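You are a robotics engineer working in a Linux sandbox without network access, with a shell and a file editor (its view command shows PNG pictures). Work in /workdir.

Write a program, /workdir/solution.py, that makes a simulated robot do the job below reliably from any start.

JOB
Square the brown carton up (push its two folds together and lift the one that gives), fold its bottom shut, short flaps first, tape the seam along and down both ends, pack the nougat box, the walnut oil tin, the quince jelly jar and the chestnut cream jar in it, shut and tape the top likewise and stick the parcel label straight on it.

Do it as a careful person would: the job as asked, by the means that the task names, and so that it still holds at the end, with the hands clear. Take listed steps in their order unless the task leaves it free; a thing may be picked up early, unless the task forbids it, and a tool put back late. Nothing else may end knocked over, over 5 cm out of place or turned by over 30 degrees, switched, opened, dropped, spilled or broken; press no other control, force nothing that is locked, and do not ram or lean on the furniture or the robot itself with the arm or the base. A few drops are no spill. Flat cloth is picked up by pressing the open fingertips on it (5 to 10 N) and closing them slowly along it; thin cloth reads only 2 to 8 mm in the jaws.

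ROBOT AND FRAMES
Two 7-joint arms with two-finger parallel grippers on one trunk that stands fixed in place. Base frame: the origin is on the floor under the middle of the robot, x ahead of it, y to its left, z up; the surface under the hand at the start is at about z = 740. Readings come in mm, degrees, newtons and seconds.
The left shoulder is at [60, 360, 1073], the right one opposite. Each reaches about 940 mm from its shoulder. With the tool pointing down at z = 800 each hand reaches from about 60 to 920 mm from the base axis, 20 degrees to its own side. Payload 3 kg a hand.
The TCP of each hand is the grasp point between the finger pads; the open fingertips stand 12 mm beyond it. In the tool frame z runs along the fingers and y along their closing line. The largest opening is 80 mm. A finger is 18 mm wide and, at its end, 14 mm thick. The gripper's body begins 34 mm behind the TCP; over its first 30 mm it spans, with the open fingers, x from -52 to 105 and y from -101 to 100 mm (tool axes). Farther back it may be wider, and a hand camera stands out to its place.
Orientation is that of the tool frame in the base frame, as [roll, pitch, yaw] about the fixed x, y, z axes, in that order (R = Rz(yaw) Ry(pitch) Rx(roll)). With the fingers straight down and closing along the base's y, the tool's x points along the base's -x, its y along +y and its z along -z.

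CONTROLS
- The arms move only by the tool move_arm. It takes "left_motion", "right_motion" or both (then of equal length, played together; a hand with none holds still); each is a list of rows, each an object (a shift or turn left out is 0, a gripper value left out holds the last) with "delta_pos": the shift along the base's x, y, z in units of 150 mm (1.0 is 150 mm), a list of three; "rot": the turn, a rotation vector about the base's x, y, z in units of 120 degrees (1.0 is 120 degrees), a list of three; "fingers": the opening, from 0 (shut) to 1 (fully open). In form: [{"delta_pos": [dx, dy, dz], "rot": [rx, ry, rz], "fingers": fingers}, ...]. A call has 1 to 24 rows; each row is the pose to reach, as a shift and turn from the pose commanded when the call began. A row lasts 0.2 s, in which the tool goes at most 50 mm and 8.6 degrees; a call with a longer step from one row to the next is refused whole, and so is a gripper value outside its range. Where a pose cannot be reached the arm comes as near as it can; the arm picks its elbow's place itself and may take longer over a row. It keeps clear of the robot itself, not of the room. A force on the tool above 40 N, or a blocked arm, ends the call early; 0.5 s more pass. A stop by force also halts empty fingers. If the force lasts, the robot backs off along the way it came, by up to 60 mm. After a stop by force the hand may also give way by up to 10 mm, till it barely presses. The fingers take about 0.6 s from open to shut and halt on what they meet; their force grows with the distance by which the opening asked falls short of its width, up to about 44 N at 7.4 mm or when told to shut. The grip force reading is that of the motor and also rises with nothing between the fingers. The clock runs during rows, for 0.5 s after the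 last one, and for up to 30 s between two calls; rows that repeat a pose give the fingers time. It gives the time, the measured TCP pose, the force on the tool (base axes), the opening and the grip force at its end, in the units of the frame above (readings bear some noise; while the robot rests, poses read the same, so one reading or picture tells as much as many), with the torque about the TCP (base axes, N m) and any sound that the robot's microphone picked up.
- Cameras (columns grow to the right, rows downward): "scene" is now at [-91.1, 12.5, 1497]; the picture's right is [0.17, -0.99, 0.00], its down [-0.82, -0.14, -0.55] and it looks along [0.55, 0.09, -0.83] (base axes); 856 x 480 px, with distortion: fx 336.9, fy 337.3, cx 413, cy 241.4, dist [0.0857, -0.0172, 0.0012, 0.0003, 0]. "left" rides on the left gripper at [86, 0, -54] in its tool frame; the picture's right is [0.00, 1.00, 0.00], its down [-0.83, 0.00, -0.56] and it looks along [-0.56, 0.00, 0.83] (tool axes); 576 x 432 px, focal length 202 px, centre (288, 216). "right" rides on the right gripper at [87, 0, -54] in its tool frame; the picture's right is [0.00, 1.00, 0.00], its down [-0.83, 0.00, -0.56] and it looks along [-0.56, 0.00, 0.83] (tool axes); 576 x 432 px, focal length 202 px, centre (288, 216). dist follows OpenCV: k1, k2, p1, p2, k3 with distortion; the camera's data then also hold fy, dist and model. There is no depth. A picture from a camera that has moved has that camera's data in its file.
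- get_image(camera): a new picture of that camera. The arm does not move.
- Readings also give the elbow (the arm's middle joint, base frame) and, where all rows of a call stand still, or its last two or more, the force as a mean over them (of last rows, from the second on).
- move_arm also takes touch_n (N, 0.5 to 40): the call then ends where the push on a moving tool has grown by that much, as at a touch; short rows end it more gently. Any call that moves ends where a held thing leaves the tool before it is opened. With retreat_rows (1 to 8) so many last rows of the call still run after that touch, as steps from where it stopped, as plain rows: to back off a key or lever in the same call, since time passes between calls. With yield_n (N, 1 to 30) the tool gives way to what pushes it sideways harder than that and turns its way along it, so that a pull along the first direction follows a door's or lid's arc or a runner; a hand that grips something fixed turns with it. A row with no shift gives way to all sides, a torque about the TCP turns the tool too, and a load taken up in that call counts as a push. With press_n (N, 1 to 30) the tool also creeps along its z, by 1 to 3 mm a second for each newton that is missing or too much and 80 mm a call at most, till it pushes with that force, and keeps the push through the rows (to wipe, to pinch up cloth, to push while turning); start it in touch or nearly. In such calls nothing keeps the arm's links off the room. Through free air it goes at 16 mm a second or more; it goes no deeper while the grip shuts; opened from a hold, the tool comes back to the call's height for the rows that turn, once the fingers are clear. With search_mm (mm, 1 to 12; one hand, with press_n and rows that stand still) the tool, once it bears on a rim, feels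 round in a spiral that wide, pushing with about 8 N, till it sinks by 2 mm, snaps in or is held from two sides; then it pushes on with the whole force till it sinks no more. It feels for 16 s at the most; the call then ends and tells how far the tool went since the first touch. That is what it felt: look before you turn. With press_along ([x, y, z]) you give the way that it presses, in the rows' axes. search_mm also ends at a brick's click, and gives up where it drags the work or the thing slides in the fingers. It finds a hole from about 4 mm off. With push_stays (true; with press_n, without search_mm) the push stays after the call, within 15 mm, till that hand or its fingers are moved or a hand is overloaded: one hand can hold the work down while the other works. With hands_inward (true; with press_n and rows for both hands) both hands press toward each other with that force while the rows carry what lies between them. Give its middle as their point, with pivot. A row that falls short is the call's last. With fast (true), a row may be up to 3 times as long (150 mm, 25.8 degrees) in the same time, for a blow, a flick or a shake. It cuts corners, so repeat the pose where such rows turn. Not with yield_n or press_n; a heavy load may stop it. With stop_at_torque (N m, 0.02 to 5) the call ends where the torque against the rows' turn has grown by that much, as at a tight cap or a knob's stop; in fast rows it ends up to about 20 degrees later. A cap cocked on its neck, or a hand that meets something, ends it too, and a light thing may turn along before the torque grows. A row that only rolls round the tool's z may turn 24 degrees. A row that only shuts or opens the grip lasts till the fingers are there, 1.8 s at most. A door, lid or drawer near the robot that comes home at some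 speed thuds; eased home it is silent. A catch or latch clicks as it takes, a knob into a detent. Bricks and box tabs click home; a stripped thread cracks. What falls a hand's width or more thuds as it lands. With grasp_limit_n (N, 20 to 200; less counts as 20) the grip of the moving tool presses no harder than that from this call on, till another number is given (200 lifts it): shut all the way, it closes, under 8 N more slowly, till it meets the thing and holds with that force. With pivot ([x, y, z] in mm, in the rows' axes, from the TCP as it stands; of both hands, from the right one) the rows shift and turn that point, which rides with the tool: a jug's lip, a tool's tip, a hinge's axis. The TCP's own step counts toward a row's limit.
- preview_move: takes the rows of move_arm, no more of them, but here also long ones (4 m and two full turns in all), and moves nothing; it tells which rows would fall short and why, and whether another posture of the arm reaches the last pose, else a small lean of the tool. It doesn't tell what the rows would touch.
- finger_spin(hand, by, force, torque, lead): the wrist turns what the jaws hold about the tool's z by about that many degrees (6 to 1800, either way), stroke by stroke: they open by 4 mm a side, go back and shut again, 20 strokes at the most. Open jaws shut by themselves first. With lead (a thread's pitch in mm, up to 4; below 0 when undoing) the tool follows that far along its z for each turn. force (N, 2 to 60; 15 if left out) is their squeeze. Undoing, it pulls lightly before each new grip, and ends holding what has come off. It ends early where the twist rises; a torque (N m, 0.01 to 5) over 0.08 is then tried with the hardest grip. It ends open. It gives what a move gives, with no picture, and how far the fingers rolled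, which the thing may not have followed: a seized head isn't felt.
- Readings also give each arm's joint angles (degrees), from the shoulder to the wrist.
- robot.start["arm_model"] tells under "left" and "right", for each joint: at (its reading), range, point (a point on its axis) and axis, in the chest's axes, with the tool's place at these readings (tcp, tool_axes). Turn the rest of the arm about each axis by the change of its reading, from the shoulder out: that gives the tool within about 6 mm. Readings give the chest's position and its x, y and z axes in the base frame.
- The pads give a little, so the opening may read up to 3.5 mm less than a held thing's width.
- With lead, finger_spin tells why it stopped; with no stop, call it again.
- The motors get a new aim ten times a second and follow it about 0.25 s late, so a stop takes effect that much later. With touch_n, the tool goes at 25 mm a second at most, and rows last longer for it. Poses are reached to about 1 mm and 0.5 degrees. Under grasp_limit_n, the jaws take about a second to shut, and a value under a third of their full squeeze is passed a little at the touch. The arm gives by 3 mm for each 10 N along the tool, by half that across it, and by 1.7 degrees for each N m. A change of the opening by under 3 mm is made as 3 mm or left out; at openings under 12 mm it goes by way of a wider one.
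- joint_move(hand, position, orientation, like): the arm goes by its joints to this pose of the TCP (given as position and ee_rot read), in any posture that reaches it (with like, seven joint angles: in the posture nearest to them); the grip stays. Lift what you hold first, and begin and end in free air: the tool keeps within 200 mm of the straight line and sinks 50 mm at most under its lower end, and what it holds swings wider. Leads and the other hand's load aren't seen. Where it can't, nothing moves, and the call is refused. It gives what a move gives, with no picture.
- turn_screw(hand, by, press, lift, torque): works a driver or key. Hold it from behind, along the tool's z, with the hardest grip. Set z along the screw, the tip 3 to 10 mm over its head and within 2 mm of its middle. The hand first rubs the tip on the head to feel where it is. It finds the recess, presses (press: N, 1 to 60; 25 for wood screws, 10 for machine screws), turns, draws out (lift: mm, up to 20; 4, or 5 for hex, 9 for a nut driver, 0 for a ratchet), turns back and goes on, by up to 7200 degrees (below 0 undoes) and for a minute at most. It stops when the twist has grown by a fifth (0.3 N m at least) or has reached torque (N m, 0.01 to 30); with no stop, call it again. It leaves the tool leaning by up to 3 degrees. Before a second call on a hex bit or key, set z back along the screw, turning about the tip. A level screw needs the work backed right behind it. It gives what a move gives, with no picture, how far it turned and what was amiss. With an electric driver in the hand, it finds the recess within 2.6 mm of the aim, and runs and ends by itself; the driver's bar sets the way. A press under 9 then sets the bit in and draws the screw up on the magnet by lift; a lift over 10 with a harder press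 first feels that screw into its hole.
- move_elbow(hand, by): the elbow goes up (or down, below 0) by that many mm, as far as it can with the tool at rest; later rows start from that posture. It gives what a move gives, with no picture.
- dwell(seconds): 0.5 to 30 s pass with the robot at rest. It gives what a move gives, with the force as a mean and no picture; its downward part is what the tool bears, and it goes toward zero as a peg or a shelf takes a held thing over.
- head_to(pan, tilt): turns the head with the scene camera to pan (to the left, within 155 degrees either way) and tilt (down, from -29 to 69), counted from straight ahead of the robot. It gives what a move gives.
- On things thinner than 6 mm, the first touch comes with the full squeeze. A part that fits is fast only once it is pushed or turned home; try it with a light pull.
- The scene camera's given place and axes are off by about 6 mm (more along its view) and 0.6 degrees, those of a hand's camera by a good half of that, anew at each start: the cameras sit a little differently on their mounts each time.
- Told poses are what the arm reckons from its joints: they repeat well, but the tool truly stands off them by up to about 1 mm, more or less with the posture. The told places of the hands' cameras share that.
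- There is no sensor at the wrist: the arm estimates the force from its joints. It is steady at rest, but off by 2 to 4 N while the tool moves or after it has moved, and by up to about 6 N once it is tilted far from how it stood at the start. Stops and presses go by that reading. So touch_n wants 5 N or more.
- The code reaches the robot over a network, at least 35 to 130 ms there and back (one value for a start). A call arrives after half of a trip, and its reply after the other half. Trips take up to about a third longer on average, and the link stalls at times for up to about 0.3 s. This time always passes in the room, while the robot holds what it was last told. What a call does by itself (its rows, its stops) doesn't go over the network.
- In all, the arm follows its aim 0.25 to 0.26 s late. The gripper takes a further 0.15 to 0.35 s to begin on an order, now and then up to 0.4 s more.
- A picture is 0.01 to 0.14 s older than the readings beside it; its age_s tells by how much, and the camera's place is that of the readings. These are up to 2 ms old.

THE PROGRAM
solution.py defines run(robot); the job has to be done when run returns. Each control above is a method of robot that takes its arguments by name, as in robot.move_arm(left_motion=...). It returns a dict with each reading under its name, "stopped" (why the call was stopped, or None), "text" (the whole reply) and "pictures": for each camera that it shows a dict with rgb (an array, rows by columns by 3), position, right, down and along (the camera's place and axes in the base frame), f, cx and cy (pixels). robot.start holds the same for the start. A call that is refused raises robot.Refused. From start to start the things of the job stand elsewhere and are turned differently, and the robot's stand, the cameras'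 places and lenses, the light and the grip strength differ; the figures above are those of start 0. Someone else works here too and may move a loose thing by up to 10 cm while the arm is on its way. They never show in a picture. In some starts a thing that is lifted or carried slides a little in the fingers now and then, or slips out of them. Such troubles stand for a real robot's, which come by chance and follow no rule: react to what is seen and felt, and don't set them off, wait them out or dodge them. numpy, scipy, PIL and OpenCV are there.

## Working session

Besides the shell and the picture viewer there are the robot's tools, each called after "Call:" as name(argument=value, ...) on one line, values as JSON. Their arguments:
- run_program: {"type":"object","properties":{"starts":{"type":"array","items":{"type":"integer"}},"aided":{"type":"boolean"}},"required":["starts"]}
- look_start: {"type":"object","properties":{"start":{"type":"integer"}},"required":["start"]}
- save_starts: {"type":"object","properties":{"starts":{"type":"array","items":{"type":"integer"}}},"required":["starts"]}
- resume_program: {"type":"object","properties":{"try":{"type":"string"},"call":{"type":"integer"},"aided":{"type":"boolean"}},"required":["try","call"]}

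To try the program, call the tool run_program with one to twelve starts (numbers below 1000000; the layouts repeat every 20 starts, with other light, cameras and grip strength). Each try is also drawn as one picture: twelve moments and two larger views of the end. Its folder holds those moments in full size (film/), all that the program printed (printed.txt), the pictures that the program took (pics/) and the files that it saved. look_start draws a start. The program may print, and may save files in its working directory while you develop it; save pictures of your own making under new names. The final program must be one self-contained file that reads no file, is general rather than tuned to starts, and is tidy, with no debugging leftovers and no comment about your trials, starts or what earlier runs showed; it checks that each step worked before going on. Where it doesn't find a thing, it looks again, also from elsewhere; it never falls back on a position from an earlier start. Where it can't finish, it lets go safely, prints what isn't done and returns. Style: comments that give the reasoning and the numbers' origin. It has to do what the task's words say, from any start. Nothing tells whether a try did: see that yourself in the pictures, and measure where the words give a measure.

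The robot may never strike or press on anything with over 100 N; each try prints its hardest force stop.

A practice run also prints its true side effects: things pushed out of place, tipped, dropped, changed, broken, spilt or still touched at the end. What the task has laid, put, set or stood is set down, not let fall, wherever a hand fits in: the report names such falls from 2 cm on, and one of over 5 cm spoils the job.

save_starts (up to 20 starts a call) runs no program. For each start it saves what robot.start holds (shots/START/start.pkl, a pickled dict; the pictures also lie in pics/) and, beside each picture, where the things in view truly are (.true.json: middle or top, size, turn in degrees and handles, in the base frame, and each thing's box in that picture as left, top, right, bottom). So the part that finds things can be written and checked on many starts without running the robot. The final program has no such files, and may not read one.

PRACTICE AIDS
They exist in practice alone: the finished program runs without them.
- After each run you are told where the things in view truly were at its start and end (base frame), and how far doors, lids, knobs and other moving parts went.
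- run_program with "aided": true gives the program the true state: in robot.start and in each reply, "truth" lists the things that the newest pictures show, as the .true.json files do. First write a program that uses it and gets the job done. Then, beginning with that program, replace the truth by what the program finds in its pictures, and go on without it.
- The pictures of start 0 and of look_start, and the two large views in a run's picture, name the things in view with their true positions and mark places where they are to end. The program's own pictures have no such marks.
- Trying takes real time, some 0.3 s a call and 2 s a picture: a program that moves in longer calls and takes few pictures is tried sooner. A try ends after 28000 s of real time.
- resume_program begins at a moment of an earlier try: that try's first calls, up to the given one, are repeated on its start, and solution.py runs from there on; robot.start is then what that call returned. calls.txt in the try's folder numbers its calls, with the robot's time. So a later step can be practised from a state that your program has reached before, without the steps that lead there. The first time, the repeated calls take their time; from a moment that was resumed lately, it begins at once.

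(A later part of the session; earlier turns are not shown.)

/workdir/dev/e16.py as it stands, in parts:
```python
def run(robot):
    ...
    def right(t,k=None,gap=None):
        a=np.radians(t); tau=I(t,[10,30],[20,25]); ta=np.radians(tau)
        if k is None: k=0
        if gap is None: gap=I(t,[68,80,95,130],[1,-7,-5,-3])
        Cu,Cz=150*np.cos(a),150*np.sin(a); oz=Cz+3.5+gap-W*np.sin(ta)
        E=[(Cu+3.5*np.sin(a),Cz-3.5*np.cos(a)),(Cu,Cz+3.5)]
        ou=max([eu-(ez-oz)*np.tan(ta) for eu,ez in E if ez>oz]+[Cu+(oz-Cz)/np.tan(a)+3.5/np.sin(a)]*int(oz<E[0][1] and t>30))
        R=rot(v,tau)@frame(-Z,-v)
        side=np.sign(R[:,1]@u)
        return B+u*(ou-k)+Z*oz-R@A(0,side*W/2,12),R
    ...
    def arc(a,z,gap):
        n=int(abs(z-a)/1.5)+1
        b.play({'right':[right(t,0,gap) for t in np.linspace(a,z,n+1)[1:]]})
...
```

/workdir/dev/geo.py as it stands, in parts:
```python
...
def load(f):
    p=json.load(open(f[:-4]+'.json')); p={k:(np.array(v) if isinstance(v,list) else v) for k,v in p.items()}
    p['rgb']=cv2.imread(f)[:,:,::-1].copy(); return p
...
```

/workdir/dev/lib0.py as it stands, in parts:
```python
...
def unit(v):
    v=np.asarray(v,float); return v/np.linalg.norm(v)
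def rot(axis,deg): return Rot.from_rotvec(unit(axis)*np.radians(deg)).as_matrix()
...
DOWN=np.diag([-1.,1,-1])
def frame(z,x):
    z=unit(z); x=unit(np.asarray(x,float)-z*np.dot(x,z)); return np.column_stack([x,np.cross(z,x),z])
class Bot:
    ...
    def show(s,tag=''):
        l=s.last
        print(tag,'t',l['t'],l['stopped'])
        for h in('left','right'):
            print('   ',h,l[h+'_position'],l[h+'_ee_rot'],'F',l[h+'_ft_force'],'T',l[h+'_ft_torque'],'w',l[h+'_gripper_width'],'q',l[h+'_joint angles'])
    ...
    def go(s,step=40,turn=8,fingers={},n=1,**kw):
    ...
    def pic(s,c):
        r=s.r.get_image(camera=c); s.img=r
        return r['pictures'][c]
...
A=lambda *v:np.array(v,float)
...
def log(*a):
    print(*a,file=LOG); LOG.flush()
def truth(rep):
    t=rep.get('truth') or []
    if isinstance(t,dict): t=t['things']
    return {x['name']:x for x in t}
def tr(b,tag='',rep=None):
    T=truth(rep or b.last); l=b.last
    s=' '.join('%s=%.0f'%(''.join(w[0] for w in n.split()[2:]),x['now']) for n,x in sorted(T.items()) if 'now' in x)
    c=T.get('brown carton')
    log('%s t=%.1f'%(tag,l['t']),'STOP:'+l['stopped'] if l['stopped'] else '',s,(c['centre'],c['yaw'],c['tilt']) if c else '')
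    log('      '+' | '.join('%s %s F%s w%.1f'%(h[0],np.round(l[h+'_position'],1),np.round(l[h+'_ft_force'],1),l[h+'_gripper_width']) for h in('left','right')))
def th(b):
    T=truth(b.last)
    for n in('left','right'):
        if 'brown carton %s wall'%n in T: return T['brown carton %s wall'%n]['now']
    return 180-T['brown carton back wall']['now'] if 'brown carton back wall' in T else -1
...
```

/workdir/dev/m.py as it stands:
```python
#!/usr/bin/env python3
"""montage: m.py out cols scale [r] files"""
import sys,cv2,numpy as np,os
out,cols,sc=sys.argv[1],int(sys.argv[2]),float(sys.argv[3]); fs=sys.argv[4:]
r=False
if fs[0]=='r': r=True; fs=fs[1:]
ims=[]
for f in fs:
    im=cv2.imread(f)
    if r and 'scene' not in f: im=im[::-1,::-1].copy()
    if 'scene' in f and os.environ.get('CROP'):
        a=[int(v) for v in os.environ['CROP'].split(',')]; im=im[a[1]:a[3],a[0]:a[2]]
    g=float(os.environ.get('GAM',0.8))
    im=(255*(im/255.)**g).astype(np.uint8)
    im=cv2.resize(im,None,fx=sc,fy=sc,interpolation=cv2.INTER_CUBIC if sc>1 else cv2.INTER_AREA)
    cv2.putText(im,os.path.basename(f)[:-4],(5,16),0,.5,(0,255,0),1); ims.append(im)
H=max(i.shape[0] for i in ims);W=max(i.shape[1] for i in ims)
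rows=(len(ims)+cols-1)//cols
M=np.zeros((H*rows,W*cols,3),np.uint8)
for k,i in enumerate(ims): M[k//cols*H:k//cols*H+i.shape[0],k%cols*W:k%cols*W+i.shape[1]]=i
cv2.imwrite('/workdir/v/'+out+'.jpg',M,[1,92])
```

Call:
resume_program(try="024_start6", call=55, aided=true)

```text
start 6: the program ran to its end; ended at 128 s after 7 calls; force stops 0; side effects: none; picture: runs/025_start6/film.png
truly, at the start (base frame, mm): brown carton middle [485.0, -125.0, 742.0], turned -90.0 degrees; nougat box middle [549.0, 222.0, 757.0], turned -14.0 degrees; brown carton inside top [440.0, -125.0, 818.0], turned -90.0 degrees; walnut oil tin middle [487.0, 105.0, 773.0], turned -118.0 degrees; quince jelly jar middle [373.0, 29.0, 771.0], turned -16.0 degrees; chestnut cream jar middle [436.0, 193.0, 771.0], turned 61.0 degrees; parcel label middle [593.0, 110.0, 815.0], turned -90.0 degrees; brown carton back top flap middle [574.0, -275.0, 751.0], turned to 0.0 degrees (shut 90.0, open 0.0); brown carton back wall middle [485.0, -275.0, 751.0], turned to 178.0 degrees (shut 90.0, open 0.0); label feeder middle [631.0, 110.0, 777.0], turned -90.0 degrees; leaflet middle [834.0, -200.0, 873.0], turned -90.0 degrees; brown carton front top flap middle [574.0, -125.0, 742.0], turned to 0.0 degrees (shut 90.0, open 0.0); brown carton left top flap middle [570.0, -90.0, 748.0], turned to 0.0 degrees (shut 90.0, open 0.0); brown carton back bottom flap middle [396.0, -275.0, 751.0], turned to 0.0 degrees (shut 90.0, open 0.0); brown carton left wall middle [485.0, -90.0, 748.0], turned to 2.0 degrees (shut 90.0, open 0.0); red tape gun middle [514.0, -526.0, 769.0], turned 10.0 degrees
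truly, at the end (base frame, mm): brown carton middle [485.0, -167.0, 742.0], turned -89.0 degrees; nougat box middle [549.0, 222.0, 757.0], turned -14.0 degrees; walnut oil tin middle [487.0, 105.0, 773.0], turned -118.0 degrees; quince jelly jar middle [373.0, 29.0, 771.0], turned -16.0 degrees; chestnut cream jar middle [436.0, 193.0, 771.0], turned 61.0 degrees; parcel label middle [593.0, 110.0, 815.0], turned -90.0 degrees; brown carton back wall middle [486.0, -247.0, 872.0], turned to 122.3 degrees (shut 90.0, open 0.0); brown carton right wall middle [488.0, -319.0, 806.0], turned to 57.7 degrees (shut 90.0, open 0.0); brown carton back top flap middle [575.0, -246.0, 872.0], turned to 0.0 degrees (shut 90.0, open 0.0); brown carton back bottom flap middle [398.0, -248.0, 872.0], turned to 0.0 degrees (shut 90.0, open 0.0); brown carton right top flap middle [573.0, -317.0, 806.0], turned to -0.0 degrees (shut 90.0, open 0.0); brown carton right bottom flap middle [403.0, -320.0, 806.0], turned to -0.0 degrees (shut 90.0, open 0.0); brown carton left wall middle [484.0, -96.0, 808.0], turned to 57.7 degrees (shut 90.0, open 0.0); brown carton left bottom flap middle [399.0, -97.0, 808.0], turned to 0.0 degrees (shut 90.0, open 0.0); brown carton left top flap middle [569.0, -94.0, 808.0], turned to 0.0 degrees (shut 90.0, open 0.0); label feeder middle [631.0, 110.0, 777.0], turned -90.0 degrees
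truly, parts that move: brown carton back top flap turns from 90 (shut) to 0 (open) degrees: 0 at the start, 0 to 0 on the way, 0 at the end; brown carton back wall turns from 90 (shut) to 0 (open) degrees: 178 at the start, 63.8 to 178 on the way, 122.3 at the end; brown carton front top flap turns from 90 (shut) to 0 (open) degrees: 0 at the start, 0 to 0 on the way, 0 at the end; brown carton left top flap turns from 90 (shut) to 0 (open) degrees: 0 at the start, 0 to 0 on the way, 0 at the end; brown carton back bottom flap turns from 90 (shut) to 0 (open) degrees: 0 at the start, 0 to 0 on the way, 0 at the end; brown carton left wall turns from 90 (shut) to 0 (open) degrees: 2 at the start, 2 to 116.2 on the way, 57.7 at the end; brown carton right wall turns from 90 (shut) to 0 (open) degrees: 10.4 at the start, 10.3 to 116.2 on the way, 57.7 at the end; brown carton right bottom flap turns from 90 (shut) to 0 (open) degrees: -0 at the start, -0 to -0 on the way, -0 at the end
```

```bash
cd /workdir; dev/lg2
```

```text
runs/025_start6
top 116.2 rest 57.7 t=108.0  ([485.0, -167.0, 742.0], -89.0, 0) r [ 487.4 -386.7  884.9] F[0.2 0.3 2.1] w44.4
  later 57.7
62 128.2 s move_arm
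```

```bash
cd /workdir; python3 - <<'E'
s=open('dev/e16.py').read()
i=s.index("    now=110")
s=s[:i]+'''    now=110
    for top,back in ((118,82),(126,88),(134,92)):
        arc(now,top,-3); t1=th(b)
        arc(top,back,-3.5); o=['top %.1f back %.1f'%(t1,th(b))]
        for g in (-2,-1,0,1,2,4):
            b.go(right=right(back,0,g),step=1); o.append('%.1f'%th(b))
        o.append('|')
        for d in (2,4,6,8,11,14,18):
            b.go(right=right(back-d,0,4),step=1.5); o.append('%.1f'%th(b))
        tr(b,' '.join(o))
        b.last=robot.dwell(seconds=15); log('  later',th(b))
        now=th(b); B[:2]=(A(*truth(b.last)['brown carton']['centre'])+110*u)[:2]
        if now<72: break
        b.go(right=right(now-3,0,5),step=5); b.go(right=right(now,0,5),step=2); b.go(right=right(now,0,-3),step=2)
    b.go(right=up(right(now),u*20+Z*80),step=4)
'''
open('dev/e16.py','w').write(s)
E
dev/mk dev/lib0.py dev/e16.py
```

```text
(no output)
```

Call:
resume_program(try="024_start6", call=55, aided=true)

```text
start 6: the program ran to its end; ended at 141 s after 18 calls; force stops 0; side effects: none; picture: runs/026_start6/film.png
truly, at the start (base frame, mm): brown carton middle [485.0, -125.0, 742.0], turned -90.0 degrees; nougat box middle [549.0, 222.0, 757.0], turned -14.0 degrees; brown carton inside top [440.0, -125.0, 818.0], turned -90.0 degrees; walnut oil tin middle [487.0, 105.0, 773.0], turned -118.0 degrees; quince jelly jar middle [373.0, 29.0, 771.0], turned -16.0 degrees; chestnut cream jar middle [436.0, 193.0, 771.0], turned 61.0 degrees; parcel label middle [593.0, 110.0, 815.0], turned -90.0 degrees; brown carton back top flap middle [574.0, -275.0, 751.0], turned to 0.0 degrees (shut 90.0, open 0.0); brown carton back wall middle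 [485.0, -275.0, 751.0], turned to 178.0 degrees (shut 90.0, open 0.0); label feeder middle [631.0, 110.0, 777.0], turned -90.0 degrees; leaflet middle [834.0, -200.0, 873.0], turned -90.0 degrees; brown carton front top flap middle [574.0, -125.0, 742.0], turned to 0.0 degrees (shut 90.0, open 0.0); brown carton left top flap middle [570.0, -90.0, 748.0], turned to 0.0 degrees (shut 90.0, open 0.0); brown carton back bottom flap middle [396.0, -275.0, 751.0], turned to 0.0 degrees (shut 90.0, open 0.0); brown carton left wall middle [485.0, -90.0, 748.0], turned to 2.0 degrees (shut 90.0, open 0.0); red tape gun middle [514.0, -526.0, 769.0], turned 10.0 degrees
truly, at the end (base frame, mm): brown carton middle [486.0, -215.0, 742.0], turned -89.0 degrees; nougat box middle [549.0, 222.0, 757.0], turned -14.0 degrees; walnut oil tin middle [487.0, 105.0, 773.0], turned -118.0 degrees; quince jelly jar middle [373.0, 29.0, 771.0], turned -16.0 degrees; chestnut cream jar middle [436.0, 193.0, 771.0], turned 61.0 degrees; parcel label middle [593.0, 110.0, 815.0], turned -90.0 degrees; brown carton back wall middle [487.0, -289.0, 876.0], turned to 119.9 degrees (shut 90.0, open 0.0); brown carton right wall middle [489.0, -364.0, 808.0], turned to 60.1 degrees (shut 90.0, open 0.0); brown carton back top flap middle [576.0, -288.0, 876.0], turned to 0.0 degrees (shut 90.0, open 0.0); brown carton back bottom flap middle [399.0, -291.0, 876.0], turned to 0.0 degrees (shut 90.0, open 0.0); brown carton right top flap middle [574.0, -362.0, 808.0], turned to -0.0 degrees (shut 90.0, open 0.0); brown carton right bottom flap middle [404.0, -365.0, 808.0], turned to -0.0 degrees (shut 90.0, open 0.0); brown carton left wall middle [485.0, -141.0, 810.0], turned to 60.1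 degrees (shut 90.0, open 0.0); brown carton left bottom flap middle [400.0, -142.0, 810.0], turned to 0.0 degrees (shut 90.0, open 0.0); brown carton left top flap middle [570.0, -139.0, 810.0], turned to 0.0 degrees (shut 90.0, open 0.0); label feeder middle [631.0, 110.0, 777.0], turned -90.0 degrees
truly, parts that move: brown carton back top flap turns from 90 (shut) to 0 (open) degrees: 0 at the start, 0 to 0 on the way, 0 at the end; brown carton back wall turns from 90 (shut) to 0 (open) degrees: 178 at the start, 62 to 178 on the way, 119.9 at the end; brown carton front top flap turns from 90 (shut) to 0 (open) degrees: 0 at the start, 0 to 0 on the way, 0 at the end; brown carton left top flap turns from 90 (shut) to 0 (open) degrees: 0 at the start, 0 to 0 on the way, 0 at the end; brown carton back bottom flap turns from 90 (shut) to 0 (open) degrees: 0 at the start, 0 to 0 on the way, 0 at the end; brown carton left wall turns from 90 (shut) to 0 (open) degrees: 2 at the start, 2 to 118 on the way, 60.1 at the end; brown carton right wall turns from 90 (shut) to 0 (open) degrees: 109.9 at the start, 60.1 to 118 on the way, 60.1 at the end; brown carton right top flap turns from 90 (shut) to 0 (open) degrees: -0 at the start, -0 to -0 on the way, -0 at the end
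```

```bash
cd /workdir; dev/lg2
```

```text
runs/026_start6
top 118.0 back 84.4 84.5 84.4 84.3 81.7 81.3 81.0 | 78.9 76.6 74.7 72.6 69.5 66.4 62.6 t=120.5  ([486.0, -216.0, 742.0], -89.0, 0) r [ 487.6 -379.5  887.7] F[ 1.  -0.3  0.5] w44.9
  later 62.6
73 140.7 s move_arm
```

```bash
cd /workdir; python3 - <<'E'
s=open('dev/e16.py').read()
s=s.replace("tau=I(t,[10,30],[20,25])","tau=I(t,[10,30,110,150],[20,25,25,10])")
s=s.replace("((118,82),(126,88),(134,92))","((150,90),(160,92),(168,95))").replace("(2,4,6,8,11,14,18)","(2,4,6,8,11,14,18,22)")
s=s.replace("arc(now,top,-3);","arc(now,top,-2.5);").replace("int(abs(z-a)/1.5)","int(abs(z-a)/2)")
open('dev/e16.py','w').write(s)
E
dev/mk dev/lib0.py dev/e16.py
```

```text
(no output)
```

Call:
resume_program(try="024_start6", call=55, aided=true)

```text
start 6: the program crashed; ended at 171 s after 27 calls; force stops 3, the hardest at 47 N; side effects: pc carton back is still touched; picture: runs/027_start6/film.png
truly, at the start (base frame, mm): brown carton middle [485.0, -125.0, 742.0], turned -90.0 degrees; nougat box middle [549.0, 222.0, 757.0], turned -14.0 degrees; brown carton inside top [440.0, -125.0, 818.0], turned -90.0 degrees; walnut oil tin middle [487.0, 105.0, 773.0], turned -118.0 degrees; quince jelly jar middle [373.0, 29.0, 771.0], turned -16.0 degrees; chestnut cream jar middle [436.0, 193.0, 771.0], turned 61.0 degrees; parcel label middle [593.0, 110.0, 815.0], turned -90.0 degrees; brown carton back top flap middle [574.0, -275.0, 751.0], turned to 0.0 degrees (shut 90.0, open 0.0); brown carton back wall middle [485.0, -275.0, 751.0], turned to 178.0 degrees (shut 90.0, open 0.0); label feeder middle [631.0, 110.0, 777.0], turned -90.0 degrees; leaflet middle [834.0, -200.0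, 873.0], turned -90.0 degrees; brown carton front top flap middle [574.0, -125.0, 742.0], turned to 0.0 degrees (shut 90.0, open 0.0); brown carton left top flap middle [570.0, -90.0, 748.0], turned to 0.0 degrees (shut 90.0, open 0.0); brown carton back bottom flap middle [396.0, -275.0, 751.0], turned to 0.0 degrees (shut 90.0, open 0.0); brown carton left wall middle [485.0, -90.0, 748.0], turned to 2.0 degrees (shut 90.0, open 0.0); red tape gun middle [514.0, -526.0, 769.0], turned 10.0 degrees
truly, at the end (base frame, mm): brown carton middle [489.0, -242.0, 742.0], turned -89.0 degrees; nougat box middle [549.0, 222.0, 757.0], turned -14.0 degrees; brown carton inside top [444.0, -243.0, 818.0], turned -89.0 degrees; walnut oil tin middle [487.0, 105.0, 773.0], turned -118.0 degrees; quince jelly jar middle [373.0, 29.0, 771.0], turned -16.0 degrees; chestnut cream jar middle [436.0, 193.0, 771.0], turned 61.0 degrees; parcel label middle [593.0, 110.0, 815.0], turned -90.0 degrees; brown carton right wall middle [490.0, -300.0, 798.0], turned to 135.0 degrees (shut 90.0, open 0.0); brown carton back wall middle [487.0, -136.0, 851.0], turned to 45.0 degrees (shut 90.0, open 0.0); brown carton right top flap middle [575.0, -299.0, 798.0], turned to -0.0 degrees (shut 90.0, open 0.0); brown carton right bottom flap middle [405.0, -302.0, 798.0], turned to -0.0 degrees (shut 90.0, open 0.0); brown carton back top flap middle [576.0, -134.0, 851.0], turned to 0.0 degrees (shut 90.0, open 0.0); brown carton back bottom flap middle [398.0, -138.0, 851.0], turned to 0.0 degrees (shut 90.0, open 0.0); brown carton front top flap middle [578.0, -241.0, 742.0], turned to 0.1 degrees (shut 90.0, open 0.0); brown carton front bottom flap middle [400.0, -244.0, 742.0],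 turned to 0.0 degrees (shut 90.0, open 0.0); brown carton left wall middle [486.0, -78.0, 795.0], turned to 135.0 degrees (shut 90.0, open 0.0)
truly, parts that move: brown carton back top flap turns from 90 (shut) to 0 (open) degrees: 0 at the start, 0 to 0 on the way, 0 at the end; brown carton back wall turns from 90 (shut) to 0 (open) degrees: 178 at the start, 45 to 178 on the way, 45 at the end; brown carton front top flap turns from 90 (shut) to 0 (open) degrees: 0 at the start, 0 to 0.1 on the way, 0.1 at the end; brown carton left top flap turns from 90 (shut) to 0 (open) degrees: 0 at the start, 0 to 0 on the way, 0 at the end; brown carton back bottom flap turns from 90 (shut) to 0 (open) degrees: 0 at the start, 0 to 0 on the way, 0 at the end; brown carton left wall turns from 90 (shut) to 0 (open) degrees: 2 at the start, 2 to 135 on the way, 135 at the end; brown carton right wall turns from 90 (shut) to 0 (open) degrees: 109.9 at the start, 77.4 to 135 on the way, 135 at the end; brown carton right top flap turns from 90 (shut) to 0 (open) degrees: -0 at the start, -0 to -0 on the way, -0 at the end
Traceback (most recent call last):
  File "solution.py", line 114, in run
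    arc(top,back,-3.5); o=['top %.1f back %.1f'%(t1,th(b))]
    ~~~^^^^^^^^^^^^^^^
  File "solution.py", line 110, in arc
    b.play({'right':[right(t,0,gap) for t in np.linspace(a,z,n+1)[1:]]})
    ~~~~~~^^^^^^^^^^^^^^^^^^^^^^^^^^^^^^^^^^^^^^^^^^^^^^^^^^^^^^^^^^^^^^
  File "solution.py", line 32, in play
    s.last=s.r.move_arm(**args,**kw)
           ~~~~~~~~~~~~^^^^^^^^^^^^^
Refused: row 1 steps farther than a row can; nothing moved
```

```bash
cd /workdir; dev/lg2
```

```text
runs/027_start6
top 134.6 back 135.0 101.4 99.6 99.4 99.3 99.1 99.0 | 97.2 95.1 93.1 91.0 88.2 86.1 82.4 78.6 t=143.8  ([486.0, -246.0, 742.0], -89.0, 0) r [ 486.4 -373.5  894.3] F[-2.3 -2.1 11.8] w50.4
  later 78.3
81 171.2 s move_arm
```

```bash
cd /workdir
cat >> dev/lib0.py <<'E'
def carton(b):
    """centre of the walls, axes (u along the seam, n front->back, w towards the top flaps), wall angle"""
    T=truth(b.last); g=lambda n:T.get('brown carton '+n)
    l,r,k=g('left wall'),g('right wall'),g('back wall'); f=T.get('brown carton')
    w=np.array((l or r or k)['axis'],float); w=-w
    if l and r: c=(A(*l['centre'])+r['centre'])/2
    else: c=(A(*f['centre'])+k['centre'])/2
    if f and k: c=(A(*f['centre'])+k['centre'])/2
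    return c,(unit(A(*r['centre'])-l['centre']) if l and r else None),w,th(b)
def flaps(b,end):
    T=truth(b.last); return ' '.join('%s=%.0f'%(s[0],T['brown carton %s %s flap'%(s,end)]['now']) for s in('left','right','front','back') if 'brown carton %s %s flap'%(s,end) in T)
def squeeze(c,u,side,az,k,g=45,half=113.5):
    out=u*side; R=rot(u,az)@rot(np.cross(Z,out),g)@frame(-Z,out)
    return c+out*(half-k)-R@A(-9,0,12),R
E
python3 - <<'E'
s=open('dev/e16.py').read()
i=s.index("    now=110")
s=s[:i]+'''    arc(110,131,-2.5); b.last=robot.dwell(seconds=25); o=['top %.1f'%th(b)]
    arc(131,80,-3.5); o.append('%.1f'%th(b))
    for g in (-1,1,4):
        b.go(right=right(80,0,g),step=1); o.append('%.1f'%th(b))
    for d in (2,4,6,8,11,14):
        b.go(right=right(80-d,0,4),step=1.5); o.append('%.1f'%th(b))
    tr(b,' '.join(o))
    b.go(right=up(right(66),u*20+Z*80),step=8)
    b.pic('scene'); b.last=b.img
    c,uu,w,t=carton(b); log(c,uu,w,t)
    c0=c+Z*12
    S=lambda c,az,k:dict(left=squeeze(c,u,-1,az,k),right=squeeze(c,u,1,az,k))
    U=lambda D,d:{h:up(P,d) for h,P in D.items()}
    b.go(**U(S(c0,30,-30),Z*150),fingers={'left':40,'right':40}); b.show()
    b.go(**S(c0,30,-30)); tr(b,'pre')
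    b.go(**S(c0,30,4),step=4); tr(b,'squeezed %.1f'%th(b)); log(b.last['left_ft_force'])
    b.go(**S(c0+Z*90,30,4),step=10); tr(b,'lifted')
    b.go(**S(c0+Z*90,-60,4),turn=4); tr(b,'turned'); log(carton(b)); b.pic('scene')
    b.go(**S(A(c[0]+12,c[1],866),-60,4),step=5); tr(b,'down');log(carton(b))
    b.go(**S(A(c[0]+12,c[1],866),-60,-30),step=3); tr(b,'released');log(carton(b),flaps(b,'top'),flaps(b,'bottom'))
    b.go(**U(S(A(c[0]+12,c[1],866),-60,-60),Z*30))
    b.go(**U(S(A(c[0]+12,c[1],866),0,-150),Z*150)); b.pic('scene'); b.last=b.img; log(carton(b),flaps(b,'top'),flaps(b,'bottom')); b.show()
'''
open('dev/e17.py','w').write(s)
E
dev/mk dev/lib0.py dev/e17.py
```

```text
(no output)
```

Call:
resume_program(try="024_start6", call=55, aided=true)

```text
start 6: the program crashed; ended at 169 s after 26 calls; force stops 1, the hardest at 52 N; side effects: none; picture: runs/028_start6/film.png
truly, at the start (base frame, mm): brown carton middle [485.0, -125.0, 742.0], turned -90.0 degrees; nougat box middle [549.0, 222.0, 757.0], turned -14.0 degrees; brown carton inside top [440.0, -125.0, 818.0], turned -90.0 degrees; walnut oil tin middle [487.0, 105.0, 773.0], turned -118.0 degrees; quince jelly jar middle [373.0, 29.0, 771.0], turned -16.0 degrees; chestnut cream jar middle [436.0, 193.0, 771.0], turned 61.0 degrees; parcel label middle [593.0, 110.0, 815.0], turned -90.0 degrees; brown carton back top flap middle [574.0, -275.0, 751.0], turned to 0.0 degrees (shut 90.0, open 0.0); brown carton back wall middle [485.0, -275.0, 751.0], turned to 178.0 degrees (shut 90.0, open 0.0); label feeder middle [631.0, 110.0, 777.0], turned -90.0 degrees; leaflet middle [834.0, -200.0, 873.0], turned -90.0 degrees; brown carton front top flap middle [574.0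, -125.0, 742.0], turned to 0.0 degrees (shut 90.0, open 0.0); brown carton left top flap middle [570.0, -90.0, 748.0], turned to 0.0 degrees (shut 90.0, open 0.0); brown carton back bottom flap middle [396.0, -275.0, 751.0], turned to 0.0 degrees (shut 90.0, open 0.0); brown carton left wall middle [485.0, -90.0, 748.0], turned to 2.0 degrees (shut 90.0, open 0.0); red tape gun middle [514.0, -526.0, 769.0], turned 10.0 degrees
truly, at the end (base frame, mm): brown carton middle [483.0, -183.0, 742.0], turned -88.0 degrees; nougat box middle [549.0, 222.0, 757.0], turned -14.0 degrees; walnut oil tin middle [487.0, 105.0, 773.0], turned -118.0 degrees; quince jelly jar middle [373.0, 29.0, 771.0], turned -16.0 degrees; chestnut cream jar middle [436.0, 193.0, 771.0], turned 61.0 degrees; parcel label middle [593.0, 110.0, 815.0], turned -90.0 degrees; brown carton left wall middle [480.0, -104.0, 812.0], turned to 63.7 degrees (shut 90.0, open 0.0); brown carton left top flap middle [565.0, -101.0, 812.0], turned to 0.0 degrees (shut 90.0, open 0.0); brown carton left bottom flap middle [395.0, -107.0, 812.0], turned to 0.0 degrees (shut 90.0, open 0.0); brown carton right wall middle [488.0, -328.0, 810.0], turned to 63.7 degrees (shut 90.0, open 0.0); label feeder middle [631.0, 110.0, 777.0], turned -90.0 degrees; brown carton right top flap middle [573.0, -325.0, 810.0], turned to 0.0 degrees (shut 90.0, open 0.0); brown carton right bottom flap middle [403.0, -330.0, 810.0], turned to -0.0 degrees (shut 90.0, open 0.0); brown carton back wall middle [485.0, -249.0, 880.0], turned to 116.3 degrees (shut 90.0, open 0.0); brown carton back top flap middle [574.0, -246.0, 880.0], turned to 0.0 degrees (shut 90.0, open 0.0); brown carton back bottom flap middle [397.0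, -252.0, 880.0], turned to 0.0 degrees (shut 90.0, open 0.0)
truly, parts that move: brown carton back top flap turns from 90 (shut) to 0 (open) degrees: 0 at the start, 0 to 0 on the way, 0 at the end; brown carton back wall turns from 90 (shut) to 0 (open) degrees: 178 at the start, 47.9 to 178 on the way, 116.3 at the end; brown carton front top flap turns from 90 (shut) to 0 (open) degrees: 0 at the start, 0 to 1 on the way, 0.9 at the end; brown carton left top flap turns from 90 (shut) to 0 (open) degrees: 0 at the start, 0 to 0 on the way, 0 at the end; brown carton back bottom flap turns from 90 (shut) to 0 (open) degrees: 0 at the start, 0 to 0 on the way, 0 at the end; brown carton left wall turns from 90 (shut) to 0 (open) degrees: 2 at the start, 2 to 132.1 on the way, 63.7 at the end; brown carton right wall turns from 90 (shut) to 0 (open) degrees: 109.9 at the start, 63.7 to 132.1 on the way, 63.7 at the end; brown carton right top flap turns from 90 (shut) to 0 (open) degrees: -0 at the start, -0 to -0 on the way, 0 at the end
 t 149.7 None
    left [482.1, -85.2, 979.8] [141.3, 37.6, 64.8] F [0.3, 0.5, -0.5] T [0.1, 0.16, -0.4] w 40.0 q [-13.7, 27.6, 59.7, 139.7, 0.8, -22.2, -70.0]
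    right [489.3, -400.2, 981.8] [-140.5, 37.9, -62.5] F [-1.2, 1.0, 0.4] T [-0.18, -0.24, -0.13] w 39.6 q [0.6, -9.9, -22.1, 149.8, 63.7, 56.7, -170.4]
Traceback (most recent call last):
  File "solution.py", line 146, in run
    b.go(**U(S(A(c[0]+12,c[1],866),0,-150),Z*150)); b.pic('scene'); b.last=b.img; log(carton(b),flaps(b,'top'),flaps(b,'bottom')); b.show()
                                                                                                                                   ~~~~~~^^
  File "solution.py", line 18, in show
    print(tag,'t',l['t'],l['stopped'])
                  ~^^^^^
KeyError: 't'
```

```bash
cd /workdir; dev/lg2; R=$(ls -d runs/*|tail -1); tail -9 $R/printed.txt|cut -c1-250; CROP=250,60,700,360 python3 dev/m.py a 3 1.0 $(ls $R/pics/*scene.png | tail -3)
```

```text
runs/028_start6
top 132.1 86.4 86.3 86.1 86.0 86.0 85.7 84.3 82.8 79.9 76.9 t=143.5  ([486.0, -226.0, 742.0], -89.0, 0) r [ 487.8 -376.4  894.4] F[ 0.3 -3.1 12.3] w45.1
[ 486.5 -243.   817. ] [ 0. -1. -0.] [ 1.  0. -0.] 76.8
SHORT ['left hand out of reach, approached as far as the arm can: row 3 (row 3: joint 6 at its end (1 is at the shoulder); short by 19.0 mm and 0.0 degrees)']
pre t=150.9  ([486.0, -226.0, 742.0], -89.0, 0) r [ 488.8 -399.9  868.7] F[-1.   1.9  1.2] w39.6
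SHORT ['left hand out of reach, approached as far as the arm can: row 3 (row 3: joint 6 at its end (1 is at the shoulder); short by 4.0 mm and 0.0 degrees)']
squeezed 76.8 t=152.1  ([486.0, -226.0, 742.0], -89.0, 0) r [ 488.9 -394.1  862.9] F[-0.3 -0.1  1.3] w39.6
[1.3, 1.9, 1.1]
lifted t=154.1  ([486.0, -225.0, 742.0], -89.0, 0) r [ 487.5 -367.   920.7] F[-0.2  0.3  1.8] w39.6
turned t=159.3  ([481.0, -223.0, 742.0], -89.0, 0) r [ 491.6 -368.3  922.6] F[ 3.1 -3.5  7.9] w38.4
(array([ 481. , -233.5,  818. ]), array([ 0., -1.,  0.]), array([ 1.,  0., -0.]), 82.0)
down t=161.0 STOP row 5 (right hand) passed ([480.0, -224.0, 749.0], -89.0, 4) r [ 495.5 -375.6  918.2] F[-2.8 -5.3 12.7] w36.8
(array([ 481.5, -237.5,  825. ]), array([ 0. , -1. , -0.1]), array([ 1.,  0., -0.]), 83.0)
released t=165.6  ([483.0, -183.0, 742.0], -88.0, 0) r [ 502.3 -399.2  863.2] F[-0.9 -0.3  1.7] w31.5
(array([ 484., -216.,  811.]), array([ 0., -1., -0.]), array([ 1.,  0., -0.]), 63.7) l=0 r=0 f=1 b=0 l=0 r=-0 b=0
(array([ 484., -216.,  811.]), array([ 0., -1., -0.]), array([ 1.,  0., -0.]), 63.7) l=0 r=0 b=0 l=0 r=-0 b=0
81 169.1 s get_image
  File "solution.py", line 146, in run
    b.go(**U(S(A(c[0]+12,c[1],866),0,-150),Z*150)); b.pic('scene'); b.last=b.img; log(carton(b),flaps(b,'top'),flaps(b,'bottom')); b.show()
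                                                                                                                                   ~~~~~~^^
  File "solution.py", line 18, in show
    print(tag,'t',l['t'],l['stopped'])
                  ~^^^^^
KeyError: 't'
```

View /workdir/v/a.jpg

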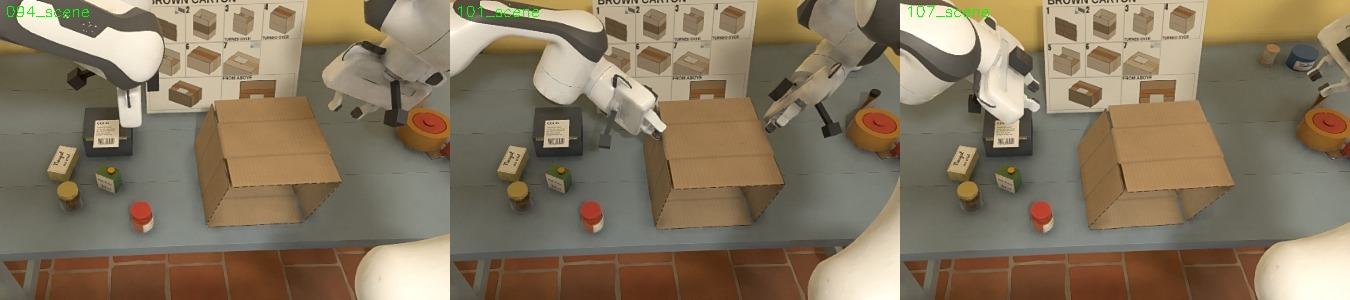

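```bash
cd /workdir; cat > dev/e18.py <<'E'
def run(robot):
    b=Bot(robot); rng=np.random.default_rng(1); D=[]
    for k in range(14):
        goal={}
        for h,s in(('left',1),('right',-1)):
            goal[h]=(A(rng.uniform(380,620),s*rng.uniform(200,450),rng.uniform(1080,1200)),rot(Z,rng.uniform(-80,80))@rot(A(*rng.normal(size=2),0),rng.uniform(0,50))@DOWN)
        st=dict(b.cmd)
        for f in (.25,.5,.75,1,1):
            g={h:(st[h][0]+f*(goal[h][0]-st[h][0]),Rot.from_rotvec(f*Rot.from_matrix(goal[h][1]@st[h][1].T).as_rotvec()).as_matrix()@st[h][1]) for h in goal}
            c0=dict(b.cmd); q0={h:b.last[h+'_joint angles'] for h in goal}
            b.go(**g,n=3)
            for h in goal: D.append((h,c0[h],b.cmd[h],q0[h],b.last[h+'_joint angles']))
    pickle.dump(D,open('ik.pkl','wb'))
E
dev/mk dev/lib0.py dev/e18.py
cat > dev/arm.py <<'E'
import numpy as np
from scipy.spatial.transform import Rotation as Rot
class Arm:
    def __init__(self, start, hand):
        m, chest = start['arm_model'][hand], np.array(start['chest position'])
        self.at, self.limits = np.radians(m['at']), np.radians(m['range'])
        self.points, self.tcp = np.array(m['point']) + chest, np.array(m['tcp']) + chest
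        self.axes = np.array(m['axis']) / np.linalg.norm(m['axis'], axis=1)[:, None]
        self.tool = np.array(m['tool_axes']).T
    def forward(self, q):
        R, t = np.tile(np.eye(3), (len(q), 1, 1)), np.zeros((len(q), 3))
        points, axes = [], []
        for i in range(7):
            points.append(R @ self.points[i] + t)
            axes.append(R @ self.axes[i])
            R = R @ Rot.from_rotvec((q[:, i] - self.at[i])[:, None] * self.axes[i]).as_matrix()
            t = points[-1] - R @ self.points[i]
        return R @ self.tcp + t, R @ self.tool, np.stack(points, 1), np.stack(axes, 1)
    def jac(self,q,p,R,L=300):
        tcp, tool, points, axes = self.forward(q)
        e = np.c_[(p - tcp) / L, Rot.from_matrix(R @ tool.transpose(0, 2, 1)).as_rotvec()]
        J = np.concatenate([np.cross(axes, tcp[:, None] - points) / L, axes], 2).transpose(0, 2, 1)
        return e,J
E
```

```text
(no output)
```

Call:
run_program(starts=[6], aided=true)

```text
start 6: the program ran to its end; ended at 91 s after 70 calls; force stops 0; side effects: none; picture: runs/029_start6/film.png
truly, at the start (base frame, mm): brown carton middle [485.0, -125.0, 742.0], turned -90.0 degrees; nougat box middle [549.0, 222.0, 757.0], turned -14.0 degrees; brown carton inside top [440.0, -125.0, 818.0], turned -90.0 degrees; walnut oil tin middle [487.0, 105.0, 773.0], turned -118.0 degrees; quince jelly jar middle [373.0, 29.0, 771.0], turned -16.0 degrees; chestnut cream jar middle [436.0, 193.0, 771.0], turned 61.0 degrees; parcel label middle [593.0, 110.0, 815.0], turned -90.0 degrees; brown carton back top flap middle [574.0, -275.0, 751.0], turned to 0.0 degrees (shut 90.0, open 0.0); brown carton back wall middle [485.0, -275.0, 751.0], turned to 178.0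 degrees (shut 90.0, open 0.0); label feeder middle [631.0, 110.0, 777.0], turned -90.0 degrees; leaflet middle [834.0, -200.0, 873.0], turned -90.0 degrees; brown carton front top flap middle [574.0, -125.0, 742.0], turned to 0.0 degrees (shut 90.0, open 0.0); brown carton left top flap middle [570.0, -90.0, 748.0], turned to 0.0 degrees (shut 90.0, open 0.0); brown carton back bottom flap middle [396.0, -275.0, 751.0], turned to 0.0 degrees (shut 90.0, open 0.0); brown carton left wall middle [485.0, -90.0, 748.0], turned to 2.0 degrees (shut 90.0, open 0.0); red tape gun middle [514.0, -526.0, 769.0], turned 10.0 degrees
truly, at the end (base frame, mm): brown carton middle [485.0, -125.0, 742.0], turned -90.0 degrees; nougat box middle [549.0, 222.0, 757.0], turned -14.0 degrees; brown carton inside top [440.0, -125.0, 818.0], turned -90.0 degrees; walnut oil tin middle [487.0, 105.0, 773.0], turned -118.0 degrees; quince jelly jar middle [373.0, 29.0, 771.0], turned -16.0 degrees; chestnut cream jar middle [436.0, 193.0, 771.0], turned 61.0 degrees; parcel label middle [593.0, 110.0, 815.0], turned -90.0 degrees; brown carton back top flap middle [574.0, -275.0, 751.0], turned to 0.0 degrees (shut 90.0, open 0.0); red tape gun middle [514.0, -526.0, 769.0], turned 10.0 degrees; brown carton back wall middle [485.0, -275.0, 751.0], turned to 178.0 degrees (shut 90.0, open 0.0); brown carton back bottom flap middle [396.0, -275.0, 751.0], turned to 0.0 degrees (shut 90.0, open 0.0); leaflet middle [834.0, -200.0, 873.0], turned -90.0 degrees; brown carton front top flap middle [574.0, -125.0, 742.0], turned to 0.0 degrees (shut 90.0, open 0.0)
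truly, parts that move: brown carton back top flap turns from 90 (shut) to 0 (open) degrees: 0 at the start, 0 to 0 on the way, 0 at the end; brown carton back wall turns from 90 (shut) to 0 (open) degrees: 178 at the start, 178 to 178 on the way, 178 at the end; brown carton front top flap turns from 90 (shut) to 0 (open) degrees: 0 at the start, 0 to 0 on the way, 0 at the end; brown carton left top flap turns from 90 (shut) to 0 (open) degrees: 0 at the start, 0 to 0 on the way, 0 at the end; brown carton back bottom flap turns from 90 (shut) to 0 (open) degrees: 0 at the start, 0 to 0 on the way, 0 at the end; brown carton left wall turns from 90 (shut) to 0 (open) degrees: 2 at the start, 2 to 2 on the way, 2 at the end; brown carton front bottom flap turns from 90 (shut) to 0 (open) degrees: 0 at the start, 0 to 0 on the way, 0 at the end; brown carton left bottom flap turns from 90 (shut) to 0 (open) degrees: 0 at the start, 0 to 0 on the way, 0 at the end
```

```bash
cd /workdir; R=$(ls -d runs/*|tail -1); wc -l $R/log.txt; head -3 $R/log.txt; cat > /tmp/fit.py <<E
import sys,pickle,numpy as np; sys.path.insert(0,'dev')
from arm import *
np.set_printoptions(precision=2,suppress=True,linewidth=200)
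S=pickle.load(open('shots/6/start.pkl','rb')); D=pickle.load(open('$R/ik.pkl','rb'))
arms={h:Arm(S,h) for h in('left','right')}
for hand in arms:
  for h,c0,c1,q0,q1 in [d for d in D if d[0]==hand][:30]:
    a=arms[h]; q=np.radians([q0]); P0=a.forward(q); P1=a.forward(np.radians([q1]))
    rv=Rot.from_matrix(P1[1][0]@P0[1][0].T).as_rotvec()
    for f in np.linspace(0,1,21):
        for it in range(2):
            e,J=a.jac(q,P0[0][0]+f*(P1[0][0]-P0[0][0]),Rot.from_rotvec(f*rv).as_matrix()@P0[1][0]); q=q+np.linalg.pinv(J[0])@e[0]
    n=np.linalg.svd(J[0])[2][-1]; n*=np.sign(n[2])
    d=np.array(q1)-np.degrees(q[0])
    if hand=='left': print(np.round(q1),'move %.0f'%np.abs(np.array(q1)-q0).max(),'null %.1f'%(d@n),n,'toStart %.0f'%((np.degrees(a.at)-q1)@n))
E
python3 /tmp/fit.py
```

```text
0 runs/029_start6/log.txt
[  3.  -8.   6. 122.  -1.  77.  27.] move 14 null 0.0 [-0.72 -0.01  0.68  0.    0.09 -0.   -0.08] toStart -1
[  0.  -4.   4. 116.  -2.  89.  39.] move 12 null 0.1 [-0.71 -0.    0.7   0.    0.03 -0.   -0.03] toStart -2
[ -3.   3.   1. 109.  -2. 100.  50.] move 12 null -0.1 [-0.7   0.    0.71 -0.   -0.02  0.    0.02] toStart -4
[ -6.   9.  -3. 102.  -1. 110.  62.] move 12 null -0.1 [-0.68 -0.01  0.73 -0.   -0.07  0.    0.08] toStart -6
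[ -6.   9.  -3. 102.  -1. 110.  62.] move 0 null -0.0 [-0.68 -0.01  0.73 -0.   -0.06  0.    0.08] toStart -6
[ -6.  -3.  -2. 116.   3.  95.  41.] move 21 null 0.0 [-0.71  0.    0.7  -0.    0.03  0.   -0.03] toStart -2
[ -4. -14.  -3. 129.  11.  81.  18.] move 23 null 0.0 [-0.72  0.01  0.67 -0.01  0.14  0.03 -0.13] toStart -2
[  0. -23.  -7. 139.  22.  71.  -8.] move 26 null 0.1 [-0.7   0.04  0.63 -0.02  0.23  0.09 -0.2 ] toStart -5
[  6. -27. -14. 146.  34.  67. -36.] move 28 null 0.1 [-0.68  0.08  0.61 -0.03  0.27  0.17 -0.22] toStart -6
[  6. -27. -14. 146.  34.  67. -36.] move 0 null -0.0 [-0.68  0.08  0.61 -0.03  0.27  0.17 -0.22] toStart -6
[  6. -25. -18. 140.  28.  77. -46.] move 10 null -0.0 [-0.7   0.1   0.62 -0.03  0.24  0.13 -0.22] toStart -4
[  6. -22. -21. 134.  21.  86. -56.] move 10 null 0.0 [-0.71  0.11  0.62 -0.02  0.2   0.1  -0.21] toStart -2
[  7. -20. -23. 129.  15.  93. -66.] move 11 null 0.1 [-0.72  0.11  0.63 -0.01  0.17  0.06 -0.2 ] toStart -0
[  7. -18. -25. 124.   8.  98. -77.] move 11 null -0.0 [-0.73  0.11  0.63 -0.01  0.15  0.03 -0.19] toStart 2
[  7. -18. -25. 124.   8.  98. -77.] move 0 null 0.0 [-0.73  0.11  0.63 -0.01  0.15  0.03 -0.19] toStart 2
[  7. -22. -17. 127.   9.  90. -55.] move 22 null 0.1 [-0.73  0.09  0.62 -0.01  0.19  0.04 -0.21] toStart -1
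[  6. -22.  -9. 127.   7.  83. -32.] move 23 null -0.0 [-0.72  0.04  0.62 -0.01  0.21  0.03 -0.21] toStart -1
[  6. -19.  -0. 124.   2.  80.  -8.] move 23 null 0.1 [-0.73  0.    0.63 -0.    0.2   0.01 -0.18] toStart -1
[  6. -14.   8. 117.  -4.  81.  15.] move 24 null 0.1 [-0.73 -0.02  0.65  0.    0.15 -0.01 -0.13] toStart -0
[  6. -14.   8. 117.  -4.  81.  15.] move 0 null 0.0 [-0.73 -0.02  0.65  0.    0.15 -0.01 -0.13] toStart -0
[  4. -12.   2. 115.   4.  80.   5.] move 10 null -0.0 [-0.73 -0.    0.66 -0.    0.14  0.01 -0.12] toStart -0
[  2.  -9.  -4. 112.  12.  83.  -5.] move 10 null 0.0 [-0.73  0.01  0.67 -0.    0.1   0.02 -0.08] toStart 0
[ -1.  -4.  -9. 107.  20.  88. -15.] move 10 null -0.1 [-0.72  0.01  0.69 -0.    0.05  0.02 -0.04] toStart 3
[ -4.   3. -12.  99.  28.  96. -23.] move 8 null 0.0 [-0.7  -0.01  0.72  0.   -0.03 -0.02  0.02] toStart 8
[ -5.   3. -13.  99.  28.  96. -23.] move 0 null -0.0 [-0.7  -0.01  0.72  0.   -0.03 -0.02  0.02] toStart 8
[ -1.  -8.  -8. 110.  12.  88. -17.] move 16 null -0.1 [-0.73  0.01  0.68 -0.    0.08  0.02 -0.07] toStart 1
[  1. -17.  -2. 119.  -2.  85.  -8.] move 14 null -0.2 [-0.73  0.01  0.64  0.    0.17 -0.01 -0.16] toStart -2
[  3. -24.   6. 126. -14.  87.  -0.] move 12 null -0.1 [-0.73 -0.04  0.6   0.01  0.22 -0.07 -0.22] toStart -1
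[  4. -30.  15. 132. -23.  91.   7.] move 10 null -0.0 [-0.72 -0.1   0.57  0.03  0.24 -0.14 -0.26] toStart -1
[  4. -30.  15. 132. -23.  91.   7.] move 0 null 0.0 [-0.72 -0.1   0.57  0.03  0.24 -0.14 -0.26] toStart -1
```

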